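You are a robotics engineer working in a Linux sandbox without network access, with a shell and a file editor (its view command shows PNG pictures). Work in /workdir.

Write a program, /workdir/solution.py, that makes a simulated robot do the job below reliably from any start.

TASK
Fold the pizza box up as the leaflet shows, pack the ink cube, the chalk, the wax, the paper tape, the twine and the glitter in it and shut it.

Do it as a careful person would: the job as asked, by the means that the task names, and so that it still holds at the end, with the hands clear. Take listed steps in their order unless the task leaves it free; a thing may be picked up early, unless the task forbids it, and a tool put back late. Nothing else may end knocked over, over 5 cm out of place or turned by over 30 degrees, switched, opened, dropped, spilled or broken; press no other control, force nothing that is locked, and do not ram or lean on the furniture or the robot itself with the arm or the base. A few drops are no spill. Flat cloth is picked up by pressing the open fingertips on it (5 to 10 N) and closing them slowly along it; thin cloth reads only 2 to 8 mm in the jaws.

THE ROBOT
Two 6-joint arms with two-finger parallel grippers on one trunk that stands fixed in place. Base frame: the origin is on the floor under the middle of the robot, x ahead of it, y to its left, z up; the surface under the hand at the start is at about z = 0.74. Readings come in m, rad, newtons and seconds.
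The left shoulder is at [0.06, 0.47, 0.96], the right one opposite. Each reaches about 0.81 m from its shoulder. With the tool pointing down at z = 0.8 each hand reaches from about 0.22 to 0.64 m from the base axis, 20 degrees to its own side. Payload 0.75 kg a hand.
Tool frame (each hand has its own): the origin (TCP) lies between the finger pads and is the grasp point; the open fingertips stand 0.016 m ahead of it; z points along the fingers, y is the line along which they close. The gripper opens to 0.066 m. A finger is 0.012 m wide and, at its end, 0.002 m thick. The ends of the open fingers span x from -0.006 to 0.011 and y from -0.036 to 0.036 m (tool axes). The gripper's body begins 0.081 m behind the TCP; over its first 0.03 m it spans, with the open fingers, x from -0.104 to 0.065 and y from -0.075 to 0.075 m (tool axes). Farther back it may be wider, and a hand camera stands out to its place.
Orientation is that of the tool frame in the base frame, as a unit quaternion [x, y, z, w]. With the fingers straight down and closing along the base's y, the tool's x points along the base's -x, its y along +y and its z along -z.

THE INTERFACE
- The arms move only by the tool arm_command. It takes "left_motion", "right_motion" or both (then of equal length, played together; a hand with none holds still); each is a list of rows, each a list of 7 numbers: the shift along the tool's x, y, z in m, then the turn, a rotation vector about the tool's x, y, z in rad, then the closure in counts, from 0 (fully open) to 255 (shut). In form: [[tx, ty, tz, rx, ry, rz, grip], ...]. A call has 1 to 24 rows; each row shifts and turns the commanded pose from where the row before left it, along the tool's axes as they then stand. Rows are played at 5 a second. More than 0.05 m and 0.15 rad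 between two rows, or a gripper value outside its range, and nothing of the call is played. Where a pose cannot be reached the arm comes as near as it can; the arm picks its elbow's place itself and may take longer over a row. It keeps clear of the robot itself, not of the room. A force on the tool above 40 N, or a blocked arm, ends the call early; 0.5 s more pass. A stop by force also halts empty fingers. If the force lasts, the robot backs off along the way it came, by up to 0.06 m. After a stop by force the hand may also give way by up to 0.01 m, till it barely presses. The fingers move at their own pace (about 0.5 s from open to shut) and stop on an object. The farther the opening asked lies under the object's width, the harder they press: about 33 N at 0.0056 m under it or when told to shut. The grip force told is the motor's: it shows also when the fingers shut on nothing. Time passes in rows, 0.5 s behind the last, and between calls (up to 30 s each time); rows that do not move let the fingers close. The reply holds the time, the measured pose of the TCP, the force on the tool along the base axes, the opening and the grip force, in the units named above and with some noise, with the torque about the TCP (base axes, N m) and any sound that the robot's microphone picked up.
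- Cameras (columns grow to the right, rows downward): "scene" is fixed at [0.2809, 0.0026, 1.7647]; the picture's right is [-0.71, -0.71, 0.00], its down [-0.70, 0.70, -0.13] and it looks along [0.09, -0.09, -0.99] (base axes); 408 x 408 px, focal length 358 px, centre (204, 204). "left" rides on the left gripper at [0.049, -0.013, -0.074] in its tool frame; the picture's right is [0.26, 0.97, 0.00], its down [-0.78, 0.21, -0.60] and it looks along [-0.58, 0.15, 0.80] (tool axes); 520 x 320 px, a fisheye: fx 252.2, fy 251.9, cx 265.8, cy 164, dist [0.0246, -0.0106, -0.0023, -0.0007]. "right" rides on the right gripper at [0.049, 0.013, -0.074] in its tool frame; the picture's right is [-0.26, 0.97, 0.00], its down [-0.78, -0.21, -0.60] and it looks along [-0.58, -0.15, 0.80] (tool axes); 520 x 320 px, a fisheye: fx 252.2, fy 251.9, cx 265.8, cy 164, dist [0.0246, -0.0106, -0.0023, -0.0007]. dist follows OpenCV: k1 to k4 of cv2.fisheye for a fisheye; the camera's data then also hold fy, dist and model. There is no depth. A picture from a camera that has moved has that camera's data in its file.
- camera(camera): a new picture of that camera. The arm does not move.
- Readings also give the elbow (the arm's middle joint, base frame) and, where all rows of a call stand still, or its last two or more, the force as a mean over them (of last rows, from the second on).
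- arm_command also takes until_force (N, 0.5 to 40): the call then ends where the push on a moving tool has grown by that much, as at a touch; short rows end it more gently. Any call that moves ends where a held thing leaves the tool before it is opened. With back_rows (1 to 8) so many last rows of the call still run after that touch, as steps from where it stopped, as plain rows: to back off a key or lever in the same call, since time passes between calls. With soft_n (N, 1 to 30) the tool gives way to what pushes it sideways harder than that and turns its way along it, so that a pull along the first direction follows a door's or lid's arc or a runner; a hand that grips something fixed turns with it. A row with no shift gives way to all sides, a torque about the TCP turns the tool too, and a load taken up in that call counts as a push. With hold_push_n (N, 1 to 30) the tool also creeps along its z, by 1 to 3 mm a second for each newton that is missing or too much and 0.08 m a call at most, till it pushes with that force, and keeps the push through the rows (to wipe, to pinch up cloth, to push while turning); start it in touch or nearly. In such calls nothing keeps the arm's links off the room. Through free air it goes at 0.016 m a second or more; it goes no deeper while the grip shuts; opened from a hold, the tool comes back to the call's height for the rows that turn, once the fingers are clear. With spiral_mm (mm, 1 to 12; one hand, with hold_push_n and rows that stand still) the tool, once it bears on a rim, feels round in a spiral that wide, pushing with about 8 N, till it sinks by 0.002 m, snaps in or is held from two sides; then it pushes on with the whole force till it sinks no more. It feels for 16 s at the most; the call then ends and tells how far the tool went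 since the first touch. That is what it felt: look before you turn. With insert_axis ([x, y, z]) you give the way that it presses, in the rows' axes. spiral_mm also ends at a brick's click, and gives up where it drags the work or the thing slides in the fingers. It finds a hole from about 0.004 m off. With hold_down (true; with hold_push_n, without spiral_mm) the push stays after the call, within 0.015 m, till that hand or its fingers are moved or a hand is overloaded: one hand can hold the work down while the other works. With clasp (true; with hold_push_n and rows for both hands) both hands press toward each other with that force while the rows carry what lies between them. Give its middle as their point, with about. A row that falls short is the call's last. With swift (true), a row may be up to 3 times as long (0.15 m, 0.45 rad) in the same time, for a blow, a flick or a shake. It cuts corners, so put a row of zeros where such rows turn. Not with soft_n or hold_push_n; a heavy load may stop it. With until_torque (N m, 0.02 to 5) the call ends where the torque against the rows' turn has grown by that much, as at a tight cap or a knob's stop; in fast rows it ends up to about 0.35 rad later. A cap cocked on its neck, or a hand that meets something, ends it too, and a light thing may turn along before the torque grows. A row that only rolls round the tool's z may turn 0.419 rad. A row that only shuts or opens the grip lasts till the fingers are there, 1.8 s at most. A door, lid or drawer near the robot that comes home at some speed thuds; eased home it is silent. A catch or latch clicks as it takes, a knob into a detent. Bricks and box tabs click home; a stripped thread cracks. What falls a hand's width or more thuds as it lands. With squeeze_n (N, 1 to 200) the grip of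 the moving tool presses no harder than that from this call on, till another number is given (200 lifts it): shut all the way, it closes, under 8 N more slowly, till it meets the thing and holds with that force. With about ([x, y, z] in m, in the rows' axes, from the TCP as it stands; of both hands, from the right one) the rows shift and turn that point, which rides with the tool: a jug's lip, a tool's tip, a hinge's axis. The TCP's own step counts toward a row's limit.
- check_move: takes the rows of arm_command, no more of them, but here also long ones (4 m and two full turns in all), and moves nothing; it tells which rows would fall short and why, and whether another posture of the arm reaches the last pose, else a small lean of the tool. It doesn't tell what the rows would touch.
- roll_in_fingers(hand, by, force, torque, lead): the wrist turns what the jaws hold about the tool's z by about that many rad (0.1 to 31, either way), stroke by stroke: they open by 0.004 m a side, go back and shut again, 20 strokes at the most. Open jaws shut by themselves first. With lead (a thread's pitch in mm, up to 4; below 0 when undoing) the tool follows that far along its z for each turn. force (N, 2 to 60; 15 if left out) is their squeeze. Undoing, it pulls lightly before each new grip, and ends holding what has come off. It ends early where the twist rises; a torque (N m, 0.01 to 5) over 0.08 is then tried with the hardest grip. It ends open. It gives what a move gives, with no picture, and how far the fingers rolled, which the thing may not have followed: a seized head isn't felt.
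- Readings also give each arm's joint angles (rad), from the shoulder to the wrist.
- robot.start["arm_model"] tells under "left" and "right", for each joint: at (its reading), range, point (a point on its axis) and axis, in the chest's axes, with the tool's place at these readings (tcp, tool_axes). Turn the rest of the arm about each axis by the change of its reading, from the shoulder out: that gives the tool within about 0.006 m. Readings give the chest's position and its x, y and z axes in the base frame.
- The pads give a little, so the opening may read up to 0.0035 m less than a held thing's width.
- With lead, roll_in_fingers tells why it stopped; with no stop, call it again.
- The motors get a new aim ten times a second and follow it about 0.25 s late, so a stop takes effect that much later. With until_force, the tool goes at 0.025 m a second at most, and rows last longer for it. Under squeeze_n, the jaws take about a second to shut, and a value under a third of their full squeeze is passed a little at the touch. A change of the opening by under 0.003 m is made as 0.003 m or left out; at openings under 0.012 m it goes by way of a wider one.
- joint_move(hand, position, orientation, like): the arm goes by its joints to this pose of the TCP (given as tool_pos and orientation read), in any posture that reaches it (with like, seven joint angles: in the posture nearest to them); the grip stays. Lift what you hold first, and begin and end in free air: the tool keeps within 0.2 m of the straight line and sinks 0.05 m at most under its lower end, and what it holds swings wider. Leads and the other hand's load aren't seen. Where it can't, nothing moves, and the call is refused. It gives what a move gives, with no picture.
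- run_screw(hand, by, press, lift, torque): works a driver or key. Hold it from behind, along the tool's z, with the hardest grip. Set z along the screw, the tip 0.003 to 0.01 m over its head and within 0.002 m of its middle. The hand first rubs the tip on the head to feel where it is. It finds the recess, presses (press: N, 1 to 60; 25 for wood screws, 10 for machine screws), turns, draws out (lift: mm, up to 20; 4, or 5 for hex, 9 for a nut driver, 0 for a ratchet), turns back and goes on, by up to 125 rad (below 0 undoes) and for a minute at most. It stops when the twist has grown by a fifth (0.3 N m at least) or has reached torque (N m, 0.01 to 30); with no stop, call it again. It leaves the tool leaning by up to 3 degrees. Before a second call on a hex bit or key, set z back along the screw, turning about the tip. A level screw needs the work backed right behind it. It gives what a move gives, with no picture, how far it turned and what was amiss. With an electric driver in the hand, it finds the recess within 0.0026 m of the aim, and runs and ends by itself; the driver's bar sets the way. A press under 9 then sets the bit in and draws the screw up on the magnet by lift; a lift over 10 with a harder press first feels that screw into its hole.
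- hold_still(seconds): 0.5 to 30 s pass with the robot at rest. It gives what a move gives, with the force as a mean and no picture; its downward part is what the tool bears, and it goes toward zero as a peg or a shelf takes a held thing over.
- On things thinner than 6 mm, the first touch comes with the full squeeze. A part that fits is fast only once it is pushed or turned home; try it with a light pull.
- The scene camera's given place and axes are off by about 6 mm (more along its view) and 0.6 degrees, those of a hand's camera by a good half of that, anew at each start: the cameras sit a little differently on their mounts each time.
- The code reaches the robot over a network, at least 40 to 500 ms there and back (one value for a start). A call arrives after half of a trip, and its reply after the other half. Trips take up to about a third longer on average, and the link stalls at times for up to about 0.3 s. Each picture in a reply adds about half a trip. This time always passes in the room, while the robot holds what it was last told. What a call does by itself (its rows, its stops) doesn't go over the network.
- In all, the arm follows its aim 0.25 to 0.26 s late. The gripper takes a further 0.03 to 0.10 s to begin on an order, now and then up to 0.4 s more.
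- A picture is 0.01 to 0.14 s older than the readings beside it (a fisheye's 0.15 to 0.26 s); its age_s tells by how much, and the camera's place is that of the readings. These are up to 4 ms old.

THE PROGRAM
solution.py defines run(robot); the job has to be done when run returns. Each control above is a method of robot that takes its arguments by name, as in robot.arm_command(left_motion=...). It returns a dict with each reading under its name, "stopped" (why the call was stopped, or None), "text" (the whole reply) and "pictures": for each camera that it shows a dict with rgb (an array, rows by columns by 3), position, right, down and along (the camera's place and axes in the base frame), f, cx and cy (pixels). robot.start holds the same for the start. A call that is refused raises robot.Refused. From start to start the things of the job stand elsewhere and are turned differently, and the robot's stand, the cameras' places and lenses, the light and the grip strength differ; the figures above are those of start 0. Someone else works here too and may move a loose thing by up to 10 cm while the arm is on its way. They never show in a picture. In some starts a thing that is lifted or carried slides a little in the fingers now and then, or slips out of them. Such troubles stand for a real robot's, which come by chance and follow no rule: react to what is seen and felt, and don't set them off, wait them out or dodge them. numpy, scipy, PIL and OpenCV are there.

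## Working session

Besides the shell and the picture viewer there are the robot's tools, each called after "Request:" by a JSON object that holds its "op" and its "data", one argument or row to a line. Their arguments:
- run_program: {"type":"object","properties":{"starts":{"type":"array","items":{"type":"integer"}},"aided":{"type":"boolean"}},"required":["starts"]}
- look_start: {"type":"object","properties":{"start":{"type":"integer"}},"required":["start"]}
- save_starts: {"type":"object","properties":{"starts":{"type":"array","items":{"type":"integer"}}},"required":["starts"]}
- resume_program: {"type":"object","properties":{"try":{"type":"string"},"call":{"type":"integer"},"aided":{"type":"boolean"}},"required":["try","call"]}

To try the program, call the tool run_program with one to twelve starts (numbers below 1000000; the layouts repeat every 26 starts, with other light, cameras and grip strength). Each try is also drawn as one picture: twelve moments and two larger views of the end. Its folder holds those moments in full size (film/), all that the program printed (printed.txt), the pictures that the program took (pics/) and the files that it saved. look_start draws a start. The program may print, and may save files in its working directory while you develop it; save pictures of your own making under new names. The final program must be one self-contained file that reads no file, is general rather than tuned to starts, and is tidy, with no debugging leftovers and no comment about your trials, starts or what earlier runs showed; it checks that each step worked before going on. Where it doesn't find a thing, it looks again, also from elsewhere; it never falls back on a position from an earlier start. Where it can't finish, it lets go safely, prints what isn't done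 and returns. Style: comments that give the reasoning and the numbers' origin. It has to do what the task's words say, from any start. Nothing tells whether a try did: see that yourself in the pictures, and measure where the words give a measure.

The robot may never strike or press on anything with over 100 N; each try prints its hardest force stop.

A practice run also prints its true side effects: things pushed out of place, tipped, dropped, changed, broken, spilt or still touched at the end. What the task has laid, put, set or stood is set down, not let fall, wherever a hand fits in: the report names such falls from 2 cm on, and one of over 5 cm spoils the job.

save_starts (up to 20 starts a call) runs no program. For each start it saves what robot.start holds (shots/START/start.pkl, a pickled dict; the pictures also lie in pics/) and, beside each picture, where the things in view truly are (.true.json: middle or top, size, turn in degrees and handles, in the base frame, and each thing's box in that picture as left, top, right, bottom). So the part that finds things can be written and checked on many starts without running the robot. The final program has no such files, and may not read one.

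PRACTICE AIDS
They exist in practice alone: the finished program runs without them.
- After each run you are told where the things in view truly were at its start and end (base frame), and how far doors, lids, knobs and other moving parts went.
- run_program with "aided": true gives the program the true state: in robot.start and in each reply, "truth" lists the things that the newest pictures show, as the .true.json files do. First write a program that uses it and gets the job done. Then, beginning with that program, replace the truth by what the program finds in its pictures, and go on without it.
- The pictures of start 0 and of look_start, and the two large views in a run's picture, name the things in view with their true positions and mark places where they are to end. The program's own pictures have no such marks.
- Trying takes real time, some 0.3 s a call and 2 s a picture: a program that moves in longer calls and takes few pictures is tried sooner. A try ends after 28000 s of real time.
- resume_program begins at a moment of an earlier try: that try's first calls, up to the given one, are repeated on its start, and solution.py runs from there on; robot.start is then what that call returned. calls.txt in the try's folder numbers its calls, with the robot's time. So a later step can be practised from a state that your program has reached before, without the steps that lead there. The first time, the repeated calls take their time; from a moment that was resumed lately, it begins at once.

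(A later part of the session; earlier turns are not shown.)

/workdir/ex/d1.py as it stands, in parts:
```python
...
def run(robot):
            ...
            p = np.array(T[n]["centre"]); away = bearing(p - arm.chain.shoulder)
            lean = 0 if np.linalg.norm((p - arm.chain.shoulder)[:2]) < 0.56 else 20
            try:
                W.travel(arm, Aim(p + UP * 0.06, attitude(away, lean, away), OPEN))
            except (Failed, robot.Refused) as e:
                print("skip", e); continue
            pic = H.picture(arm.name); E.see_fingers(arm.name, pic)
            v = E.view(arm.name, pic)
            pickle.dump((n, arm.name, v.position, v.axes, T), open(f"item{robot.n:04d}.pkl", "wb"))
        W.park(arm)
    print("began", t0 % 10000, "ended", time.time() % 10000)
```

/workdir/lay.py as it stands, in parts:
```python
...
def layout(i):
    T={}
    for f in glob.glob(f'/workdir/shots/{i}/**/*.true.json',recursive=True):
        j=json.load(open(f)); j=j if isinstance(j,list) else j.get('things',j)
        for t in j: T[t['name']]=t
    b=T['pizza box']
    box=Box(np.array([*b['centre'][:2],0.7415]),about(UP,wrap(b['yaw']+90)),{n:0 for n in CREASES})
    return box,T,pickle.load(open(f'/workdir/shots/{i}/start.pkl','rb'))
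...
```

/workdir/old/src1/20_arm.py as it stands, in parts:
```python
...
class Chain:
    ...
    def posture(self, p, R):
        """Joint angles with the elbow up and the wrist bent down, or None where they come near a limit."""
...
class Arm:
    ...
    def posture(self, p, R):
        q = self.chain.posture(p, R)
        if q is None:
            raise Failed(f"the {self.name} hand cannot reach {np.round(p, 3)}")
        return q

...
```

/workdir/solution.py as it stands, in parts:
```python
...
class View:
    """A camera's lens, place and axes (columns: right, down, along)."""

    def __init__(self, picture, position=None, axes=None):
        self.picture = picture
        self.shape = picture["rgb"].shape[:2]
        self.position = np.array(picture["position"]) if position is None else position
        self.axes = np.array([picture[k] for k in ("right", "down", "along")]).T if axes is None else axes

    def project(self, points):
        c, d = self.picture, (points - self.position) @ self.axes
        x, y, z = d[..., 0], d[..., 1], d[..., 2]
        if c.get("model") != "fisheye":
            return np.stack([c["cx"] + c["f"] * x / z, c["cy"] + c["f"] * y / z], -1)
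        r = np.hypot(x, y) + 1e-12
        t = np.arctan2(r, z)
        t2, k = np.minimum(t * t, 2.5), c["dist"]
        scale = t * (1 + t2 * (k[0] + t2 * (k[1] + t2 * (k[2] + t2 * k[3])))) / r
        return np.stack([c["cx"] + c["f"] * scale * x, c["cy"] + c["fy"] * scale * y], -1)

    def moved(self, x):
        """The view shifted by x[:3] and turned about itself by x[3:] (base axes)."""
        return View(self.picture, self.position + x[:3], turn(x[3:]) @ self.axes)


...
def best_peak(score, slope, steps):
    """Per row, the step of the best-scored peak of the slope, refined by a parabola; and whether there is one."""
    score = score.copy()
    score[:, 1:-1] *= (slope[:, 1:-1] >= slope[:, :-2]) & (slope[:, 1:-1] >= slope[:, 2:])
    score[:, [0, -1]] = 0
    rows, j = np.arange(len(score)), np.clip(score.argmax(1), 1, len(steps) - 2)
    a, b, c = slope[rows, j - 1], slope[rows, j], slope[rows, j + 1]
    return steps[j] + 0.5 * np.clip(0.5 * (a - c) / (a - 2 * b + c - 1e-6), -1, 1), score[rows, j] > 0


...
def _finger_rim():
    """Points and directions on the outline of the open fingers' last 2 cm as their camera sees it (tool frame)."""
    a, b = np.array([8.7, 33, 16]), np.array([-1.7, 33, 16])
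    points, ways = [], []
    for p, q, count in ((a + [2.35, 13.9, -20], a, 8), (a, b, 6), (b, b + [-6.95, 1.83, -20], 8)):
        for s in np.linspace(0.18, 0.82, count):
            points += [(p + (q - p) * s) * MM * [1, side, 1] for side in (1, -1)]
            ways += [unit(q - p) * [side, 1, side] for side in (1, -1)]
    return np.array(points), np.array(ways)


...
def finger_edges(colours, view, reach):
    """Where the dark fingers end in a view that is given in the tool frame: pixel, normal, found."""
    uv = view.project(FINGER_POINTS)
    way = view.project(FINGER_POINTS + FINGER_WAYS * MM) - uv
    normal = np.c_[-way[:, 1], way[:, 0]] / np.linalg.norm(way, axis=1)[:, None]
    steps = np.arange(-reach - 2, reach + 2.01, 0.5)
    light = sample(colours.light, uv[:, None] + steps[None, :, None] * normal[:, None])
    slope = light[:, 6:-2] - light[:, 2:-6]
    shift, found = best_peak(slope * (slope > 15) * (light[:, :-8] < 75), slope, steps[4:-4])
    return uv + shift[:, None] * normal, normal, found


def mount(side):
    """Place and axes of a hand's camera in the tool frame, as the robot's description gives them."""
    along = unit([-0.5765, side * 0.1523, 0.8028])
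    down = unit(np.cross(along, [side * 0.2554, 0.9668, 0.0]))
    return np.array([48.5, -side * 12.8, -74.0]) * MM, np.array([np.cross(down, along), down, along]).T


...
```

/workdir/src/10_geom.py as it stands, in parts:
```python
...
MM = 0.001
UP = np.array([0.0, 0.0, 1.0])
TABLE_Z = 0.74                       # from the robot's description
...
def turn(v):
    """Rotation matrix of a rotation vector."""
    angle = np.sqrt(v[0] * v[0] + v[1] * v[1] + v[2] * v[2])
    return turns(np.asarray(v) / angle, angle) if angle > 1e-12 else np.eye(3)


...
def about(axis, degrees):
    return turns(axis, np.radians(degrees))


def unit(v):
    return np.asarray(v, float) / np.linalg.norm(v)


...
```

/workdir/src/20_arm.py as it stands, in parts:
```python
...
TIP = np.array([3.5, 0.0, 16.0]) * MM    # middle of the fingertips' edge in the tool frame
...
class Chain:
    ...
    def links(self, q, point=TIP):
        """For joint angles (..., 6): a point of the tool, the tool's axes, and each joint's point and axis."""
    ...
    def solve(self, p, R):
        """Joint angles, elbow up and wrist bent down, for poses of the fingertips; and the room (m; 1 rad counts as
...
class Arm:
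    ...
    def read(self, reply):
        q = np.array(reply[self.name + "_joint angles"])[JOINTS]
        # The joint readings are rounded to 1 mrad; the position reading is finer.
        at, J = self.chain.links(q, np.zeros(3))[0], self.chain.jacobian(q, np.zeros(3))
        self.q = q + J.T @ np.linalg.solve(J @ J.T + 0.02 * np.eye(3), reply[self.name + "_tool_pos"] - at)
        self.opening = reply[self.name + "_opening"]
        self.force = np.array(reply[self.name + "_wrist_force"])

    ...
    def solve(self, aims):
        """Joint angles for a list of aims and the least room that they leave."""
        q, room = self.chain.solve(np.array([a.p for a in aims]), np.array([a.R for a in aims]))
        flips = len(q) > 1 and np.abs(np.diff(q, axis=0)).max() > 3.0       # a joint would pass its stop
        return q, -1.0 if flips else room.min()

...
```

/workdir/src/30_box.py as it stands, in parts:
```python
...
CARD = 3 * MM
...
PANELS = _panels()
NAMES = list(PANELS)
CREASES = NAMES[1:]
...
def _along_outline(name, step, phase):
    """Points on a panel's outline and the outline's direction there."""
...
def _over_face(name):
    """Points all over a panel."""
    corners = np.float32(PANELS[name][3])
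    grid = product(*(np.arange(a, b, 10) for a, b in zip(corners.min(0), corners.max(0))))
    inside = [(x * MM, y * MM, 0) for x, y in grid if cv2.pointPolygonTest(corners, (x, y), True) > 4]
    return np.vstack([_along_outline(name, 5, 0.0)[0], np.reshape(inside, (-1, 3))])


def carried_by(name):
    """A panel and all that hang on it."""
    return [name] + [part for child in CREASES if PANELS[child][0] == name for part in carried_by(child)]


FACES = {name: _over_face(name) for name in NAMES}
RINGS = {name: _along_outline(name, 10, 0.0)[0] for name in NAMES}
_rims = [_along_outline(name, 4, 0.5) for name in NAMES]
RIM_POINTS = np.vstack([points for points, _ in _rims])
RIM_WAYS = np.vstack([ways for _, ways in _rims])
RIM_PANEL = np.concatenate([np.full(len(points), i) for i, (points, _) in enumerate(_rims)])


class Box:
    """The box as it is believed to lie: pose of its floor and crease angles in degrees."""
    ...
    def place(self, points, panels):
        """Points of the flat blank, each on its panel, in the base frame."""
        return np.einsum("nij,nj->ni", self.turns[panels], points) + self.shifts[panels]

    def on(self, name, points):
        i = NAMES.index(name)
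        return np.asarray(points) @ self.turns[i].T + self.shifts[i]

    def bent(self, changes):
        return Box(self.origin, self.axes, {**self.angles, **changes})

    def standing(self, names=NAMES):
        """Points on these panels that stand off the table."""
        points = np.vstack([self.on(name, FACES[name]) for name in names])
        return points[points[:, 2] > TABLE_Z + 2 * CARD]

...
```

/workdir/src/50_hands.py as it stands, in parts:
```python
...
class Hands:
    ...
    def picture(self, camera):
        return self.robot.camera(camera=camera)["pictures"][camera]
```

```bash
cd /workdir && ls runs/071_start0 | head -50; ls runs/072_start2 | head -50; cat t5.py t4.py mont.py; ls runs | tail -30
```

```text
back.pkl
back.png
calls.txt
cam0268.pkl
cam0269.pkl
cam0276.pkl
cam0279.pkl
cam0297.pkl
cam0304.pkl
cam0305.pkl
cam0310.pkl
cam0316.pkl
cam0319.pkl
cam0322.pkl
cam0331.pkl
cam0339.pkl
cam0347.pkl
cam0353.pkl
cam0373.pkl
cam0375.pkl
film
film.png
flap.png
lowered.pkl
lowered.png
pics
printed.txt
shut.png
shut2.png
solution.py
calls.txt
cam0003.pkl
cam0005.pkl
cam0007.pkl
cam0010.pkl
cam0013.pkl
cam0015.pkl
cam0017.pkl
cam0019.pkl
cam0022.pkl
cam0024.pkl
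cam0027.pkl
cam0030.pkl
cam0032.pkl
cam0034.pkl
cam0036.pkl
film
film.png
item0015.pkl
item0017.pkl
item0019.pkl
item0032.pkl
item0034.pkl
item0036.pkl
pics
printed.txt
solution.py
from lay import *
def top(view,z,step=0.003):
    x=np.arange(0.95,0.1,-step); y=np.arange(0.62,-0.62,-step)
    P=np.stack(np.broadcast_arrays(x[:,None],y[None],z),-1)
    return sample(view.picture['rgb'],view.project(P))
ims=[]
for s in (2,7,16,23):
    sc=pickle.load(open(sorted(glob.glob(f'runs/072_start{s}/cam*.pkl'))[0],'rb'))[1]
    im=cv2.resize(top(View(sc),0.74)[...,::-1],None,fx=1.6,fy=1.6)
    for x in (0.2,0.6,0.7): cv2.line(im,(0,int((0.95-x)/0.003*1.6)),(30,int((0.95-x)/0.003*1.6)),(0,0,255))
    ims.append(im)
cv2.imwrite('v/m.png',np.vstack([np.hstack(ims[:2]),np.hstack(ims[2:])]))
for i in range(26):
    b,T,s=layout(i)
    print(i,[(n,t.get('centre'),t.get('size'),t.get('yaw')) for n,t in T.items() if 'leaf' in n], round(b.at(268,0,0)[0],3))
print(list(T))
import pickle,glob,cv2,numpy as np
from lay import *
rows=[]
for s in (2,7,16,23):
    d=f'runs/072_start{s}/'; row=[]
    sc=pickle.load(open(sorted(glob.glob(d+'cam*.pkl'))[0],'rb'))[1]
    top=[]
    for f in sorted(glob.glob(d+'item*.pkl')):
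        n,arm,pos,ax,T=pickle.load(open(f,'rb'))
        pic=pickle.load(open(f.replace('item','cam'),'rb'))[1]
        u=View(pic,pos,ax).project(np.array(T[n]['centre']))
        c=cv2.getRectSubPix(pic['rgb'],(130,130),tuple(map(float,u)))[::-1,::-1,::-1]
        u=View(sc).project(np.array(T[n]['centre']))
        c2=cv2.getRectSubPix(sc['rgb'],(40,40),tuple(map(float,u)))[...,::-1]
        row.append(np.hstack([cv2.resize(c,(160,160),interpolation=cv2.INTER_CUBIC),cv2.resize(c2,(100,160))[:0].reshape(160,0,3)]))
        top.append(cv2.resize(c2,(160,160),interpolation=cv2.INTER_CUBIC))
    rows+= [np.hstack(row),np.hstack(top)]
cv2.imwrite('v/m.png',np.vstack(rows))
import sys,cv2,numpy as np
# usage: mont.py out scale cols rot files...
out,sc,cols,rot=sys.argv[1],float(sys.argv[2]),int(sys.argv[3]),int(sys.argv[4])
ims=[]
for f in sys.argv[5:]:
    im=cv2.imread(f)
    if rot and ('left' in f or 'right' in f): im=im[::-1,::-1]
    im=cv2.resize(im,None,fx=sc,fy=sc,interpolation=cv2.INTER_CUBIC if sc>1 else cv2.INTER_AREA)
    cv2.putText(im,f.split('/')[-1][:-4],(3,14),0,0.5,(0,0,255),1)
    ims.append(im)
H=max(i.shape[0] for i in ims);W=max(i.shape[1] for i in ims)
ims=[np.pad(i,((0,H-i.shape[0]),(0,W-i.shape[1]),(0,0))) for i in ims]
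while len(ims)%cols: ims.append(ims[0]*0)
cv2.imwrite(out,np.vstack([np.hstack(ims[i:i+cols]) for i in range(0,len(ims),cols)]))
046_start0
047_start0
048_start0
049_start0
050_start0
051_start0
052_start0
053_start0
054_start0
055_start0
056_start0
057_start0
058_start0
059_start0
060_start0
061_start0
062_start0
063_start0
064_start0
065_start0
066_start0
067_start0
068_start0
069_start0
070_start0
071_start0
072_start16
072_start2
072_start23
072_start7
```

View /workdir/start0/pics/000_scene.png

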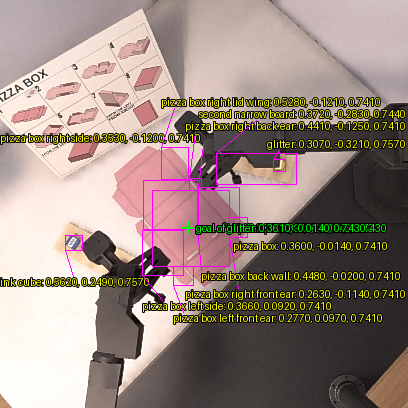

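```bash
cd /workdir && cat > t6.py <<'EOF'
import pickle,glob,cv2,numpy as np,sys
fs=sorted(glob.glob('runs/071_start0/cam*.pkl'))
ims=[]
for f in fs:
    cam,pic,known,now,raw=pickle.load(open(f,'rb'))
    im=pic['rgb'][::-1,::-1,::-1].copy() if cam!='scene' else cv2.resize(pic['rgb'][...,::-1],(320,320))
    im=np.pad(im,((0,0),(0,520-im.shape[1]),(0,0)))
    cv2.putText(im,f[-8:-4]+cam,(3,14),0,0.5,(0,0,255),1)
    ims.append(im)
while len(ims)%3: ims.append(ims[0]*0)
cv2.imwrite('v/m.png',np.vstack([np.hstack(ims[i:i+3]) for i in range(0,len(ims),3)]))
EOF
python3 t6.py
```

```text
(no output)
```

View /workdir/v/m.png

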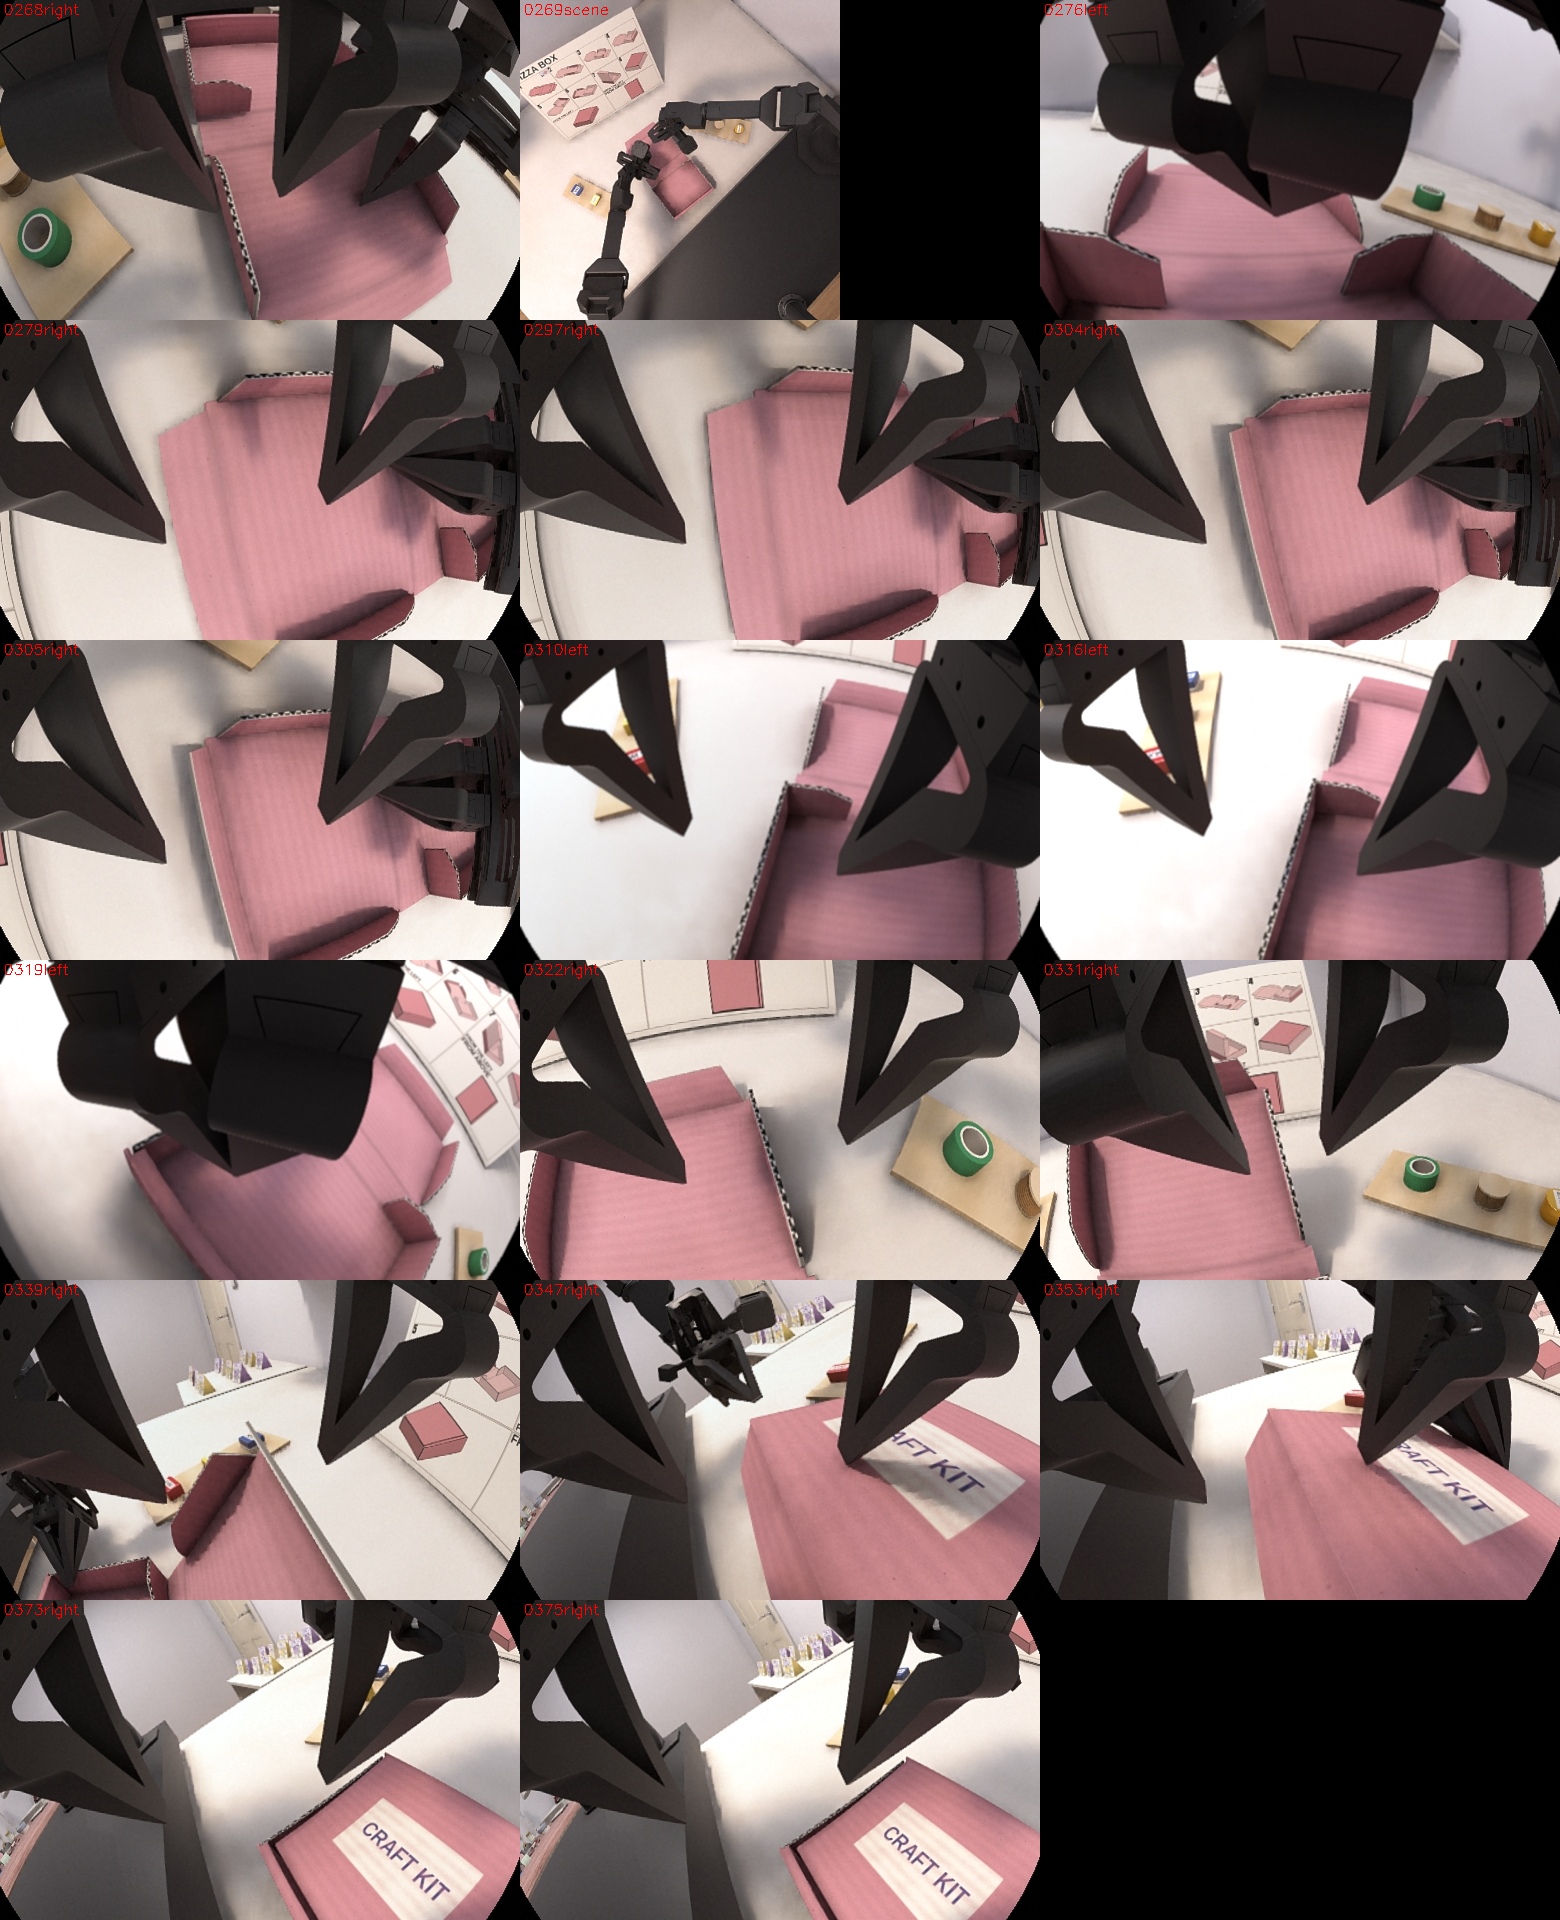

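```bash
cd /workdir && python3 t4.py && python3 - <<'EOF'
import pickle,glob,numpy as np
for s in (2,7,16,23):
    first={}
    for f in sorted(glob.glob(f'/workdir/runs/072_start{s}/cam*.pkl')):
        raw=pickle.load(open(f,'rb'))[4]
        for t in raw:
            c=np.array(t.get('centre',t.get('top',[0,0,0])))
            if t['name'] in first and np.abs(first[t['name']]-c).max()>0.003: print(s,f[-8:],t['name'],first[t['name']],c)
            first[t['name']]=c
print([t for t in raw if 'tape' in t['name'] or 'board' in t['name']])
EOF
```

```text
[{'name': 'paper tape', 'centre': [0.55, -0.351, 0.757], 'size': [0.035, 0.035, 0.018], 'yaw': 100.0, 'tilt': 0, 'foot_top_z': [0.748, 0.766]}, {'name': 'second narrow board', 'centre': [0.478, -0.371, 0.744], 'size': [0.085, 0.24, 0.008], 'yaw': 105.0, 'tilt': 0, 'foot_top_z': [0.74, 0.748]}]
```

View /workdir/v/m.png

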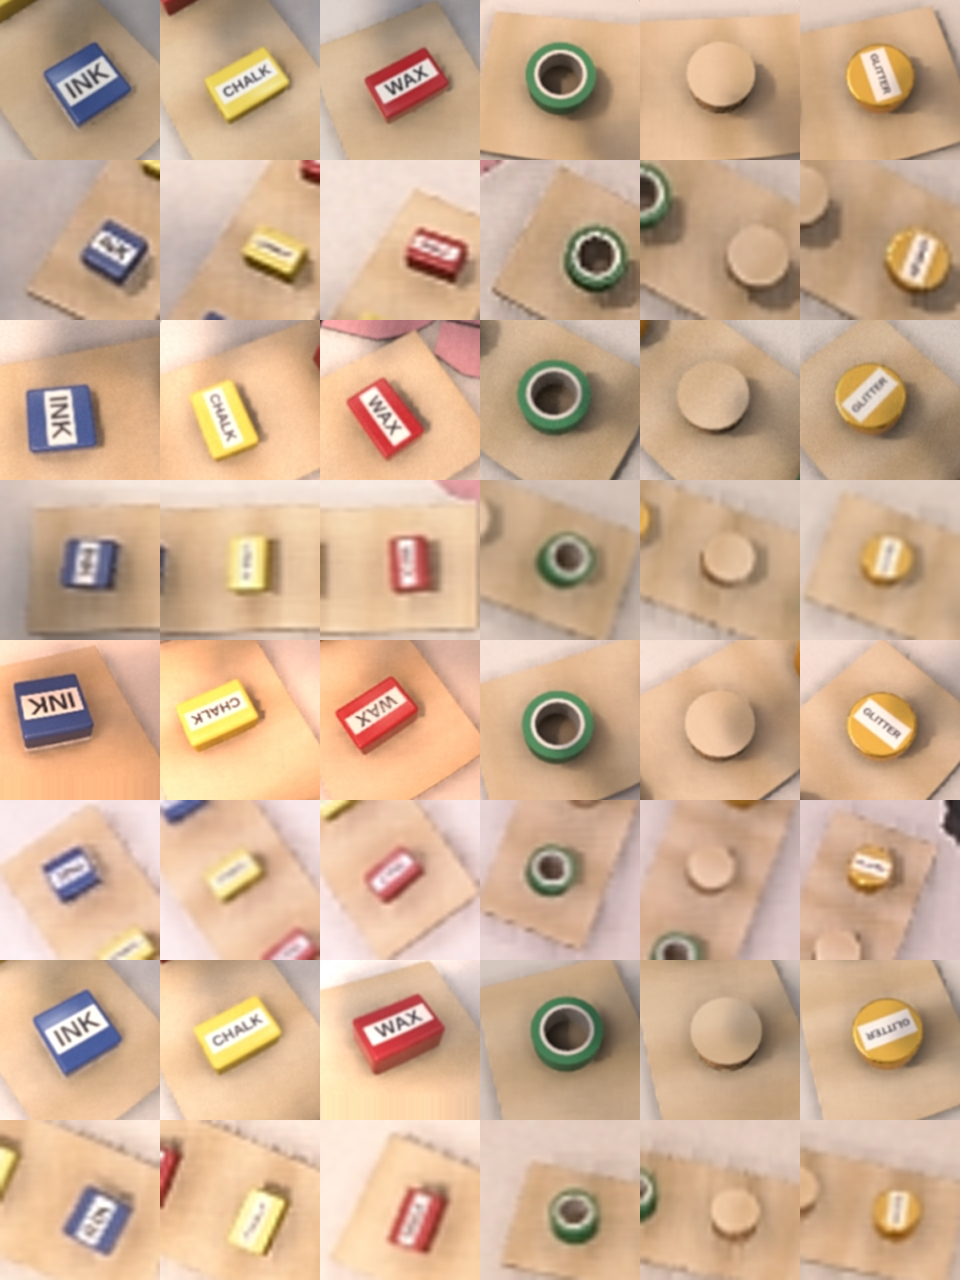

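```bash
cd /workdir && cp -r src src_old && python3 - <<'EOF'
s=open('src/30_box.py').read()
s=s.replace('''def carried_by(name):''','''def depth_in(name, point):
    """How far (mm) a point of the flat blank lies inside a panel."""
    return cv2.pointPolygonTest(np.float32(PANELS[name][3]), (float(point[0]), float(point[1])), True)


def _planes(name):
    """Eight planes (outward normal, offset, pink) that bound a panel's card. Faces and creases are pink, cuts are not."""
    corners = cv2.convexHull(np.float32(PANELS[name][3]))[:, 0]
    planes = [(0, 0, 1, CARD / 2, True), (0, 0, -1, CARD / 2, True)]
    for a, b in zip(corners, np.roll(corners, -1, 0)):
        out = unit([b[1] - a[1], a[0] - b[0]])
        planes.append((*out, 0, out @ a * MM, any(depth_in(other, (a + b) / 2 + out) > 0 for other in NAMES)))
    return planes + planes[:1] * (8 - len(planes))


def carried_by(name):''')
s=s.replace('''    inside = [(x * MM, y * MM, 0) for x, y in grid if cv2.pointPolygonTest(corners, (x, y), True) > 4]''','''    inside = [(x * MM, y * MM, 0) for x, y in grid if depth_in(name, (x, y)) > 4]''')
s=s.replace('''RINGS = {name: _along_outline(name, 10, 0.0)[0] for name in NAMES}
_rims = [_along_outline(name, 4, 0.5) for name in NAMES]
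RIM_POINTS = np.vstack([points for points, _ in _rims])
RIM_WAYS = np.vstack([ways for _, ways in _rims])
RIM_PANEL = np.concatenate([np.full(len(points), i) for i, (points, _) in enumerate(_rims)])
''','''RINGS = {name: _along_outline(name, 10, 0.0)[0] for name in NAMES}
PLANES = np.array([_planes(name) for name in NAMES], float)
# Points on the rims of both faces of every panel, the rim's direction there, and the panel's number.
RIM_POINTS, RIM_WAYS, RIM_PANEL = map(np.array, zip(*[
    (point + [0, 0, z], way, i) for i, name in enumerate(NAMES)
    for point, way in zip(*_along_outline(name, 4, 0.5)) for z in (CARD / 2, -CARD / 2)]))
''')
s=s.replace('''    def standing(self, names=NAMES):''','''    def slid(self, move):
        """The box shifted by move[:2] and turned about its origin by move[2] degrees."""
        return Box(self.origin + [*move[:2], 0], about(UP, move[2]) @ self.axes, self.angles)

    def shows_pink(self, eye, rays):
        """Whether the first thing that each ray from the eye meets of the box is pink."""
        normals = np.einsum("pij,pkj->pki", self.turns, PLANES[..., :3])
        inside = PLANES[..., 3] - np.einsum("pki,pi->pk", normals, eye - self.shifts)
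        rates = np.float32(normals.transpose(1, 0, 2)) @ np.float32(rays.T) + np.float32(1e-12)
        lengths = np.float32(inside.T[..., None]) / rates
        entries = np.where(rates < 0, lengths, 0)
        near = entries.max(0)
        near[near >= np.where(rates > 0, lengths, np.inf).min(0)] = np.inf
        panel, ray = near.argmin(0), np.arange(len(rays))
        return np.isfinite(near[panel, ray]) & (PLANES[panel, entries[:, panel, ray].argmax(0), 4] > 0)

    def standing(self, names=NAMES):''')
open('src/30_box.py','w').write(s)
EOF
cat > src/40_vision.py <<'EOF'


# ---------------------------------------------------------------- pictures

class View:
    """A camera's lens, place and axes (columns: right, down, along)."""

    def __init__(self, picture, position=None, axes=None):
        self.picture = picture
        self.position = np.array(picture["position"]) if position is None else position
        self.axes = np.array([picture[k] for k in ("right", "down", "along")]).T if axes is None else axes

    def project(self, points):
        c, d = self.picture, (points - self.position) @ self.axes
        x, y, z = d[..., 0], d[..., 1], d[..., 2]
        if c.get("model") != "fisheye":
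            return np.stack([c["cx"] + c["f"] * x / z, c["cy"] + c["f"] * y / z], -1)
        r = np.hypot(x, y) + 1e-12
        t = np.arctan2(r, z)
        t2, k = np.minimum(t * t, 2.5), c["dist"]
        scale = t * (1 + t2 * (k[0] + t2 * (k[1] + t2 * (k[2] + t2 * k[3])))) / r
        return np.stack([c["cx"] + c["f"] * scale * x, c["cy"] + c["fy"] * scale * y], -1)

    def moved(self, x):
        """The view shifted by x[:3] and turned about itself by x[3:] (base axes)."""
        return View(self.picture, self.position + x[:3], turn(x[3:]) @ self.axes)


def sample(image, uv):
    """The image between its pixels; 0 outside it."""
    uv = uv.astype(np.float32)
    if uv.ndim == 2:
        return sample(image, uv[:, None])[:, 0]
    return cv2.remap(image, uv[..., 0], uv[..., 1], cv2.INTER_LINEAR)


def disc(radius):
    return cv2.getStructuringElement(cv2.MORPH_ELLIPSE, (2 * radius + 1, 2 * radius + 1))


class Colours:
    """What the finders need of a picture. The table, which is most of what is light in it, sets what counts as grey."""

    def __init__(self, picture):
        rgb = cv2.GaussianBlur(picture["rgb"].astype(np.float32), (0, 0), 0.7) + 4
        self.light = rgb.mean(-1)
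        white = np.percentile(self.light, 90)
        cast = rgb / rgb[..., 1:2]
        plain = (self.light > 0.5 * white) & (cast[..., 0] * cast[..., 2] < 1.25)
        self.rgb = rgb / (np.median(cast[plain], 0) if plain.any() else 1)
        red, green, blue = self.rgb.transpose(2, 0, 1)
        # Pink card has more red and blue than green; table and wood do not. The ratio holds in light and shade, the
        # difference keeps a blurred edge in its place.
        self.pink = np.log(red * blue / green ** 2)
        self.chroma = red + blue - 2 * green
        self.warm = np.log(red / blue)
        # The robot is dark and has no colour; the flutes in a cut edge are so too, but narrower.
        robot = np.uint8((self.light < 0.4 * white) & (self.chroma < 24))
        robot = cv2.morphologyEx(robot, cv2.MORPH_OPEN, disc(3))
        self.free = np.float32(1 - cv2.dilate(robot, disc(3), borderValue=1))


Edges = namedtuple("Edges", "points panels uv normal")


def expected_edges(view, box, colours, names=NAMES):
    """Rim points of these panels at which pink gives way to something else for two pixels or more, and which the robot
    does not hide: point of the blank, panel, pixel, and the normal that leads away from the pink."""
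    pick = np.flatnonzero(np.isin(RIM_PANEL, [NAMES.index(name) for name in names]))
    places = box.place(RIM_POINTS[pick], RIM_PANEL[pick])
    seen = sample(colours.free, view.project(places)) > 0.9
    pick, places = pick[seen], places[seen]
    ways = box.place(RIM_POINTS[pick] + RIM_WAYS[pick] * MM, RIM_PANEL[pick]) - places
    rays = places - view.position
    across = np.cross(rays, ways)
    across *= np.linalg.norm(rays, axis=1)[:, None] / np.linalg.norm(across, axis=1)[:, None] / view.picture["f"]
    across[box.shows_pink(view.position, rays + 0.3 * across)] *= -1
    for pixels in (-0.3, 0.3, -2, 2):
        keep = box.shows_pink(view.position, rays + pixels * across) == (pixels < 0)
        pick, rays, ways, across = pick[keep], rays[keep], ways[keep], across[keep]
    uv, ahead, aside = (view.project(view.position + rays + step) for step in (0, ways, across))
    normal = (ahead - uv)[:, ::-1] * [1, -1]
    normal *= (np.sign((normal * (aside - uv)).sum(1)) / np.linalg.norm(normal, axis=1))[:, None]
    return Edges(RIM_POINTS[pick], RIM_PANEL[pick], uv, normal)


def best_peak(score, slope, steps):
    """Per row, the step of the best-scored peak of the slope, refined by a parabola; and whether there is one."""
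    score = score.copy()
    score[:, 1:-1] *= (slope[:, 1:-1] >= slope[:, :-2]) & (slope[:, 1:-1] >= slope[:, 2:])
    score[:, [0, -1]] = 0
    rows, j = np.arange(len(score)), np.clip(score.argmax(1), 1, len(steps) - 2)
    a, b, c = slope[rows, j - 1], slope[rows, j], slope[rows, j + 1]
    return steps[j] + 0.5 * np.clip(0.5 * (a - c) / (a - 2 * b + c - 1e-6), -1, 1), score[rows, j] > 0


def card_edges(colours, edges, reach):
    """How far along each normal, within so many pixels, pink gives way to something that is not the robot."""
    if not len(edges.uv):
        return np.zeros(0), np.zeros(0, bool)
    steps = np.arange(-reach - 2.5, reach + 2.51, 0.5)
    line = edges.uv[:, None] + steps[None, :, None] * edges.normal[:, None]
    chroma, pink, free = (sample(m, line) for m in (colours.chroma, colours.pink, colours.free))
    slope = chroma[:, 3:-7] - chroma[:, 7:-3]
    beyond = np.minimum(pink[:, 8:-2], pink[:, 10:])
    good = (pink[:, :-10] > 0.22) & (beyond < 0.55 * pink[:, :-10]) & (slope > 6) & (free[:, 5:-5] > 0.9)
    return best_peak(good * slope / (1 + (steps[5:-5] / reach) ** 2), slope, steps[5:-5])


def _finger_rim():
    """Points and directions on the outline of the open fingers' last 2 cm as their camera sees it (tool frame)."""
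    a, b = np.array([8.7, 33, 16]), np.array([-1.7, 33, 16])
    points, ways = [], []
    for p, q, count in ((a + [2.35, 13.9, -20], a, 8), (a, b, 6), (b, b + [-6.95, 1.83, -20], 8)):
        for s in np.linspace(0.18, 0.82, count):
            points += [(p + (q - p) * s) * MM * [1, side, 1] for side in (1, -1)]
            ways += [unit(q - p) * [side, 1, side] for side in (1, -1)]
    return np.array(points), np.array(ways)


FINGER_POINTS, FINGER_WAYS = _finger_rim()


def finger_edges(colours, view, reach):
    """Where the dark fingers end in a view that is given in the tool frame: pixel, normal, found."""
    uv = view.project(FINGER_POINTS)
    way = view.project(FINGER_POINTS + FINGER_WAYS * MM) - uv
    normal = np.c_[-way[:, 1], way[:, 0]] / np.linalg.norm(way, axis=1)[:, None]
    steps = np.arange(-reach - 2, reach + 2.01, 0.5)
    light = sample(colours.light, uv[:, None] + steps[None, :, None] * normal[:, None])
    slope = light[:, 6:-2] - light[:, 2:-6]
    shift, found = best_peak(slope * (slope > 15) * (light[:, :-8] < 80), slope, steps[4:-4])
    return uv + shift[:, None] * normal, normal, found


def mount(side):
    """Place and axes of a hand's camera in the tool frame, as the robot's description gives them."""
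    along = unit([-0.5765, side * 0.1523, 0.8028])
    down = unit(np.cross(along, [side * 0.2554, 0.9668, 0.0]))
    return np.array([48.5, -side * 12.8, -74.0]) * MM, np.array([np.cross(down, along), down, along]).T
EOF
cat > src/42_top.py <<'EOF'


# ---------------------------------------------------------------- the table from above

BOARD = np.array([0.24, 0.085, 0.008])   # the two boards that the things lie on, as measured in pictures


class Chart:
    """A picture redrawn as the map of a level plane: columns along x, rows along y, one every `step` metres."""

    def __init__(self, view, z=TABLE_Z, low=(0.12, -0.62), high=(0.92, 0.62), step=0.003):
        self.view, self.z, self.low, self.step = view, z, np.array(low), step
        x, y = (np.arange(a, b, step) for a, b in zip(low, high))
        self.points = np.stack(np.broadcast_arrays(x, y[:, None], z), -1)
        self.uv = view.project(self.points)

    def of(self, image):
        return sample(image, self.uv)

    def cells(self, points):
        """Where points at any height show on the map."""
        eye = self.view.position
        on_plane = eye + (points - eye) * (eye[2] - self.z) / (eye[2] - points[..., 2:])
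        return (on_plane[..., :2] - self.low) / self.step

    def mask(self, outlines):
        mask = np.zeros(self.uv.shape[:2], np.uint8)
        for outline in outlines:
            cv2.fillPoly(mask, [np.int32(np.round(self.cells(outline) * 8))], 1, shift=3)
        return mask

    def match(self, evidence, outlines, pivot, turns_tried):
        """The move (x, y, degrees about the pivot) that best lays a shape on evidence between 1 (for it) and -1
        (against it), with nothing for it in a margin around; the score of that move, and that of none."""
        best, still = (-np.inf, None), 0.0
        for degrees in turns_tried:
            mask = self.mask([(outline - pivot) @ about(UP, degrees).T + pivot for outline in outlines])
            wider = cv2.dilate(mask, disc(4))
            x, y, width, height = cv2.boundingRect(wider)
            kernel = np.float32(2.0 * mask - wider)[y:y + height, x:x + width] / wider.sum()
            scores = cv2.filter2D(evidence, -1, kernel, borderType=cv2.BORDER_CONSTANT)
            here = np.array([x + width // 2, y + height // 2])
            _, score, _, there = cv2.minMaxLoc(scores)
            best = max(best, (score, [*(there - here) * self.step, degrees]), key=lambda pair: pair[0])
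            still = scores[here[1], here[0]] if degrees == 0 else still
        return np.array(best[1]), best[0], still


def box_outlines(box):
    return [box.on(name, RINGS[name]) for name in NAMES]


def find_box(view, colours, box, turns_tried):
    """The move that lays the box best on what is pink in the scene picture, its score, and that of no move."""
    chart = Chart(view)
    return chart.match(chart.of(np.clip((colours.pink - 0.2) / 0.1, -1, 1) * colours.free),
                       box_outlines(box), box.origin, turns_tried)


def rectangle(length, width):
    return np.array([(-1, -1, 0), (1, -1, 0), (1, 1, 0), (-1, 1, 0)]) * [length / 2, width / 2, 0]


def find_boards(view, colours):
    """The corners of the two boards' tops. Wood is warmer than the table, and not pink."""
    chart, middle = Chart(view, TABLE_Z + BOARD[2]), np.array([0.45, 0, TABLE_Z + BOARD[2]])
    wood = np.where(colours.pink > 0.2, -1, np.clip((colours.warm - 0.2) / 0.1, -1, 1)) * colours.free
    evidence, boards = chart.of(np.float32(wood)), []
    evidence[chart.points[..., 0] > 0.72] = -1
    for _ in range(2):
        move, score, _ = chart.match(evidence, [middle + rectangle(*BOARD[:2])], middle, np.arange(-90, 90, 2))
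        if score > 0.45:
            boards.append(middle + [*move[:2], 0] + rectangle(*BOARD[:2]) @ about(UP, move[2]).T)
            evidence[chart.mask(boards) > 0] = -1
    return boards


def find_leaflet(view, colours, known):
    """The ends of the leaflet's foot. It is as white as the table, but full of thin dark lines."""
    chart = Chart(view)
    lines = cv2.morphologyEx(colours.light, cv2.MORPH_BLACKHAT, disc(2)) / colours.light
    ink = np.uint8(chart.of(lines * colours.free) > 0.06) & (1 - cv2.dilate(chart.mask(known), disc(3)))
    ink[chart.points[..., 0] < 0.5] = 0
    count, parts = cv2.connectedComponents(cv2.dilate(ink, disc(4)))
    if count < 2:
        return None
    points = chart.points[(parts == np.bincount(parts[ink > 0]).argmax()) & (ink > 0)]
    return points
EOF
cat > src/45_estimate.py <<'EOF'


# ---------------------------------------------------------------- the estimate

class Estimate:
    """One Gaussian belief about all that is not known exactly: each arm's joint offsets, each camera's error, the
    pose of the box and its crease angles. Every picture refines all of it by the edges of the card."""

    JOINT = {"left": slice(0, 6), "right": slice(6, 12)}
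    CAMERA = {"left": slice(12, 18), "right": slice(18, 24), "scene": slice(24, 30)}
    POSE = slice(30, 33)                 # x, y, yaw
    ANGLES = slice(33, 33 + len(CREASES))

    def __init__(self, arms):
        self.arms = arms
        self.mean = np.zeros(self.ANGLES.stop)
        self.mean[self.POSE] = 0.35, 0, 0
        # The spreads of joints and cameras follow the robot's description.
        joints, hand_camera = [0.015] * 3 + [0.04] * 3, [0.0035] * 3 + [0.005] * 3
        self.cov = np.diag(np.array(2 * joints + 2 * hand_camera + [0.008] * 3 + [0.011] * 3
                                    + [0.1, 0.1, 0.5] + [0.005] * len(CREASES)) ** 2)

    def box(self, mean=None):
        mean = self.mean if mean is None else mean
        x, y, yaw = mean[self.POSE]
        return Box(np.array([x, y, TABLE_Z + CARD / 2]), turn(UP * yaw), dict(zip(CREASES, np.degrees(mean[self.ANGLES]))))

    def index(self, crease):
        return self.ANGLES.start + CREASES.index(crease)

    def expect(self, crease, degrees, spread):
        """Forget a crease's angle and believe this one."""
        i = self.index(crease)
        self.mean[i] = np.radians(degrees)
        self.cov[i, :] = self.cov[:, i] = 0
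        self.cov[i, i] = np.radians(spread) ** 2

    def spread(self, crease):
        return np.degrees(np.sqrt(self.cov[self.index(crease), self.index(crease)]))

    def loosen(self, shift, yaw, move=(0, 0, 0)):
        """The box has made this move, give or take so much (m, degrees)."""
        self.mean[self.POSE] += [*move[:2], np.radians(move[2])]
        self.cov[self.POSE, self.POSE] += np.diag([shift, shift, np.radians(yaw)]) ** 2

    def drift(self, arm):
        """The joints' offsets change a little with the posture."""
        part = self.JOINT[arm.name]
        self.cov[part, part] += np.eye(6) * 0.001 ** 2

    def view(self, camera, picture, mean=None, q=None):
        """The camera as it truly lay; for a hand's camera q are the joint readings (else found from the picture)."""
        mean = self.mean if mean is None else mean
        error = mean[self.CAMERA[camera]]
        if camera == "scene":
            return View(picture).moved(error)
        arm = self.arms[camera]
        q = self.joints_at(camera, picture) if q is None else q
        position, axes = mount(arm.side)
        p, R, _, _ = arm.chain.links(q + mean[self.JOINT[camera]], position + error[:3])
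        return View(picture, p, R @ turn(error[3:]) @ axes)

    def joints_at(self, camera, picture):
        arm, given = self.arms[camera], View(picture)
        position, axes = mount(arm.side)
        tool = Rotation.from_matrix(given.axes @ axes.T).as_matrix()
        return arm.chain.solve(given.position + tool @ (TIP - position), tool)[0]

    def believe(self, mean, cov):
        self.mean, self.cov = mean, cov
        for name, arm in self.arms.items():
            arm.offset = mean[self.JOINT[name]].copy()

    def see_fingers(self, camera, picture, colours):
        """Refine a hand camera's place on its mount by where it shows the wide open fingers."""
        part, mean = self.CAMERA[camera], self.mean.copy()
        position, axes = mount(self.arms[camera].side)

        def view(error):
            return View(picture, position + error[:3], turn(error[3:]) @ axes)

        def residual(error):
            return ((view(error).project(FINGER_POINTS) - target) * normal).sum(1)[found]

        for reach in (24, 14, 8, 5, 3):
            target, normal, found = finger_edges(colours, view(mean[part]), reach)
            for _ in range(3):
                r = residual(mean[part])
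                J = np.zeros((len(r), len(mean)))
                J[:, part] = np.transpose([residual(mean[part] + 1e-5 * e) - r for e in np.eye(6)]) / 1e-5
                mean, cov = gauss_newton(self.mean, self.cov, mean, r, J, max(0.6, reach / 5))
        if (np.abs(r) < 1).sum() > 0.6 * len(found):
            self.believe(mean, cov)

    def fit(self, camera, picture, colours, reach, names=NAMES):
        """The belief that best fits the edges of these panels in a picture, searched for within so many pixels at
        first: mean, covariance, the view, and the share of the expected edge points that were found."""
        size = len(self.mean)
        q = None if camera == "scene" else self.joints_at(camera, picture)
        # Six more unknowns hold for this picture alone: play in the joints moves the camera a little.
        play = np.repeat([0.0005, 0.002], 3) * (0.2 if camera == "scene" else 1.0)
        prior, prior_cov = np.r_[self.mean, np.zeros(6)], np.diag(np.r_[np.zeros(size), play ** 2])
        prior_cov[:size, :size] = self.cov
        mean, cov, nudges = prior, prior_cov, np.eye(size + 6) * 1e-5
        of_view = np.r_[self.CAMERA[camera], self.JOINT.get(camera, slice(0, 0)), size:size + 6]

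        def view(m):
            return self.view(camera, picture, m, q).moved(m[size:])

        def residual(seen_from, places):
            return ((seen_from.project(places) - target) * normal).sum(1)

        for reach in np.round(np.geomspace(reach, 2.5, int(np.log(reach) * 2.2))):
            edges = expected_edges(view(mean), self.box(mean), colours, names)
            shift, found = card_edges(colours, edges, reach)
            if found.sum() < 12:
                return self.mean, self.cov, view(prior), 0.0
            points, panels, uv, normal = (part[found] for part in edges)
            target = uv + shift[found, None] * normal
            seen_from, places = view(mean), self.box(mean).place(points, panels)
            r, J = residual(seen_from, places), np.zeros((len(points), size + 6))
            for i in of_view:
                J[:, i] = (residual(view(mean + nudges[i]), places) - r) / 1e-5
            for i in range(self.POSE.start, size):
                J[:, i] = (residual(seen_from, self.box(mean + nudges[i]).place(points, panels)) - r) / 1e-5
            for _ in range(3):
                mean, cov = gauss_newton(prior, prior_cov, mean, r, J, max(0.6, reach / 5))
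                r = residual(view(mean), self.box(mean).place(points, panels))
        return mean[:size], cov[:size, :size], view(mean), (np.abs(r) < 1.5).sum() / len(found)


def gauss_newton(prior, prior_cov, mean, residual, J, noise):
    """One step toward the best fit. Far residuals count little; neighbours on an edge count as a third each."""
    weight = 1 / (1 + (residual / noise) ** 2) / noise ** 2 / 3
    information = np.linalg.inv(prior_cov)
    cov = np.linalg.inv(information + J.T @ (J * weight[:, None]))
    return mean - cov @ (J.T @ (weight * residual) + information @ (mean - prior)), (cov + cov.T) / 2


def search_angle(view, box, colours, crease, angles):
    """For each of these angles of a crease: edge points of its panels found where expected, less a third of the rest."""
    scores = []
    for angle in angles:
        _, found = card_edges(colours, expected_edges(view, box.bent({crease: angle}), colours, carried_by(crease)), 3)
        scores.append(found.sum() - (~found).sum() / 3)
    return np.array(scores)
EOF
cat > t7.py <<'EOF'
from lay import *
ims=[]
for i in range(26):
    b,T,s=layout(i)
    pic=s['pictures']['scene']; C=Colours(pic); v=View(pic)
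    box=Box(np.array([.35,0,.7415]),np.eye(3),{n:0 for n in CREASES})
    t=time.time()
    move,score,still=find_box(v,C,box,np.arange(-60,61,3)); t1=time.time()
    box=box.slid(move)
    boards=find_boards(v,C); t2=time.time()
    pts=find_leaflet(v,C,box_outlines(box)+boards)
    print(i,(box.origin-b.origin)[:2]*1000,round(box.yaw-b.yaw),round(score,2),len(boards),round(t1-t,2),round(t2-t1,2))
    ch=Chart(v); im=ch.of(pic['rgb'])[...,::-1].copy()
    for o in box_outlines(box)+boards: cv2.polylines(im,[np.int32(np.round(ch.cells(o)))],True,(255,0,0))
    for u in np.int32(np.round(ch.cells(pts))): im[u[1],u[0]]=(0,200,0)
    ims.append(im.transpose(1,0,2)[::-1,::-1])
ims+= [ims[0]*0]*2
cv2.imwrite('v/m.png',np.vstack([np.hstack(ims[i:i+4]) for i in range(0,28,4)]))
EOF
python3 t7.py
```

```text
0 [-4. -7.] 1 0.85 0 0.29 1.07
1 [ 2. -3.] 0 0.74 1 0.25 1.02
2 [ 10. -24.] 1 0.65 0 0.24 0.96
3 [-4. -2.] 0 0.9 1 0.24 1.09
4 [-1.  0.] 1 0.82 0 0.32 1.02
5 [5. 9.] 2 0.92 0 0.25 1.23
6 [-6. -5.] -1 0.75 0 0.25 0.99
7 [-4. -6.] -1 0.68 1 0.27 1.07
8 [17. -1.] 0 0.74 0 0.27 0.98
9 [10. -7.] 0 0.66 1 0.24 1.01
10 [-9. -4.] 1 0.88 0 0.29 1.17
11 [29. -2.] 2 0.82 0 0.29 1.16
12 [  8. -11.] 1 0.91 0 0.34 1.21
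13 [1. 5.] -1 0.7 0 0.3 1.04
14 [ 5. -5.] 1 0.78 1 0.42 1.16
15 [11. -1.] 1 0.89 1 0.27 1.05
16 [7. 2.] -1 0.84 1 0.26 1.04
17 [-13.  -7.] -1 0.67 1 0.34 1.33
18 [11. -3.] 1 0.58 0 0.34 1.31
19 [11. -6.] -2 0.89 0 0.33 1.32
20 [17. -6.] 0 0.7 1 0.33 1.35
21 [17. 10.] 1 0.66 0 0.29 1.01
22 [14. -6.] 2 0.68 0 0.27 1.03
23 [-18.   3.] 1 0.89 0 0.24 0.98
24 [ 3. 13.] -1 0.86 0 0.24 0.96
25 [16.  8.] 0 0.89 0 0.24 1.04
```

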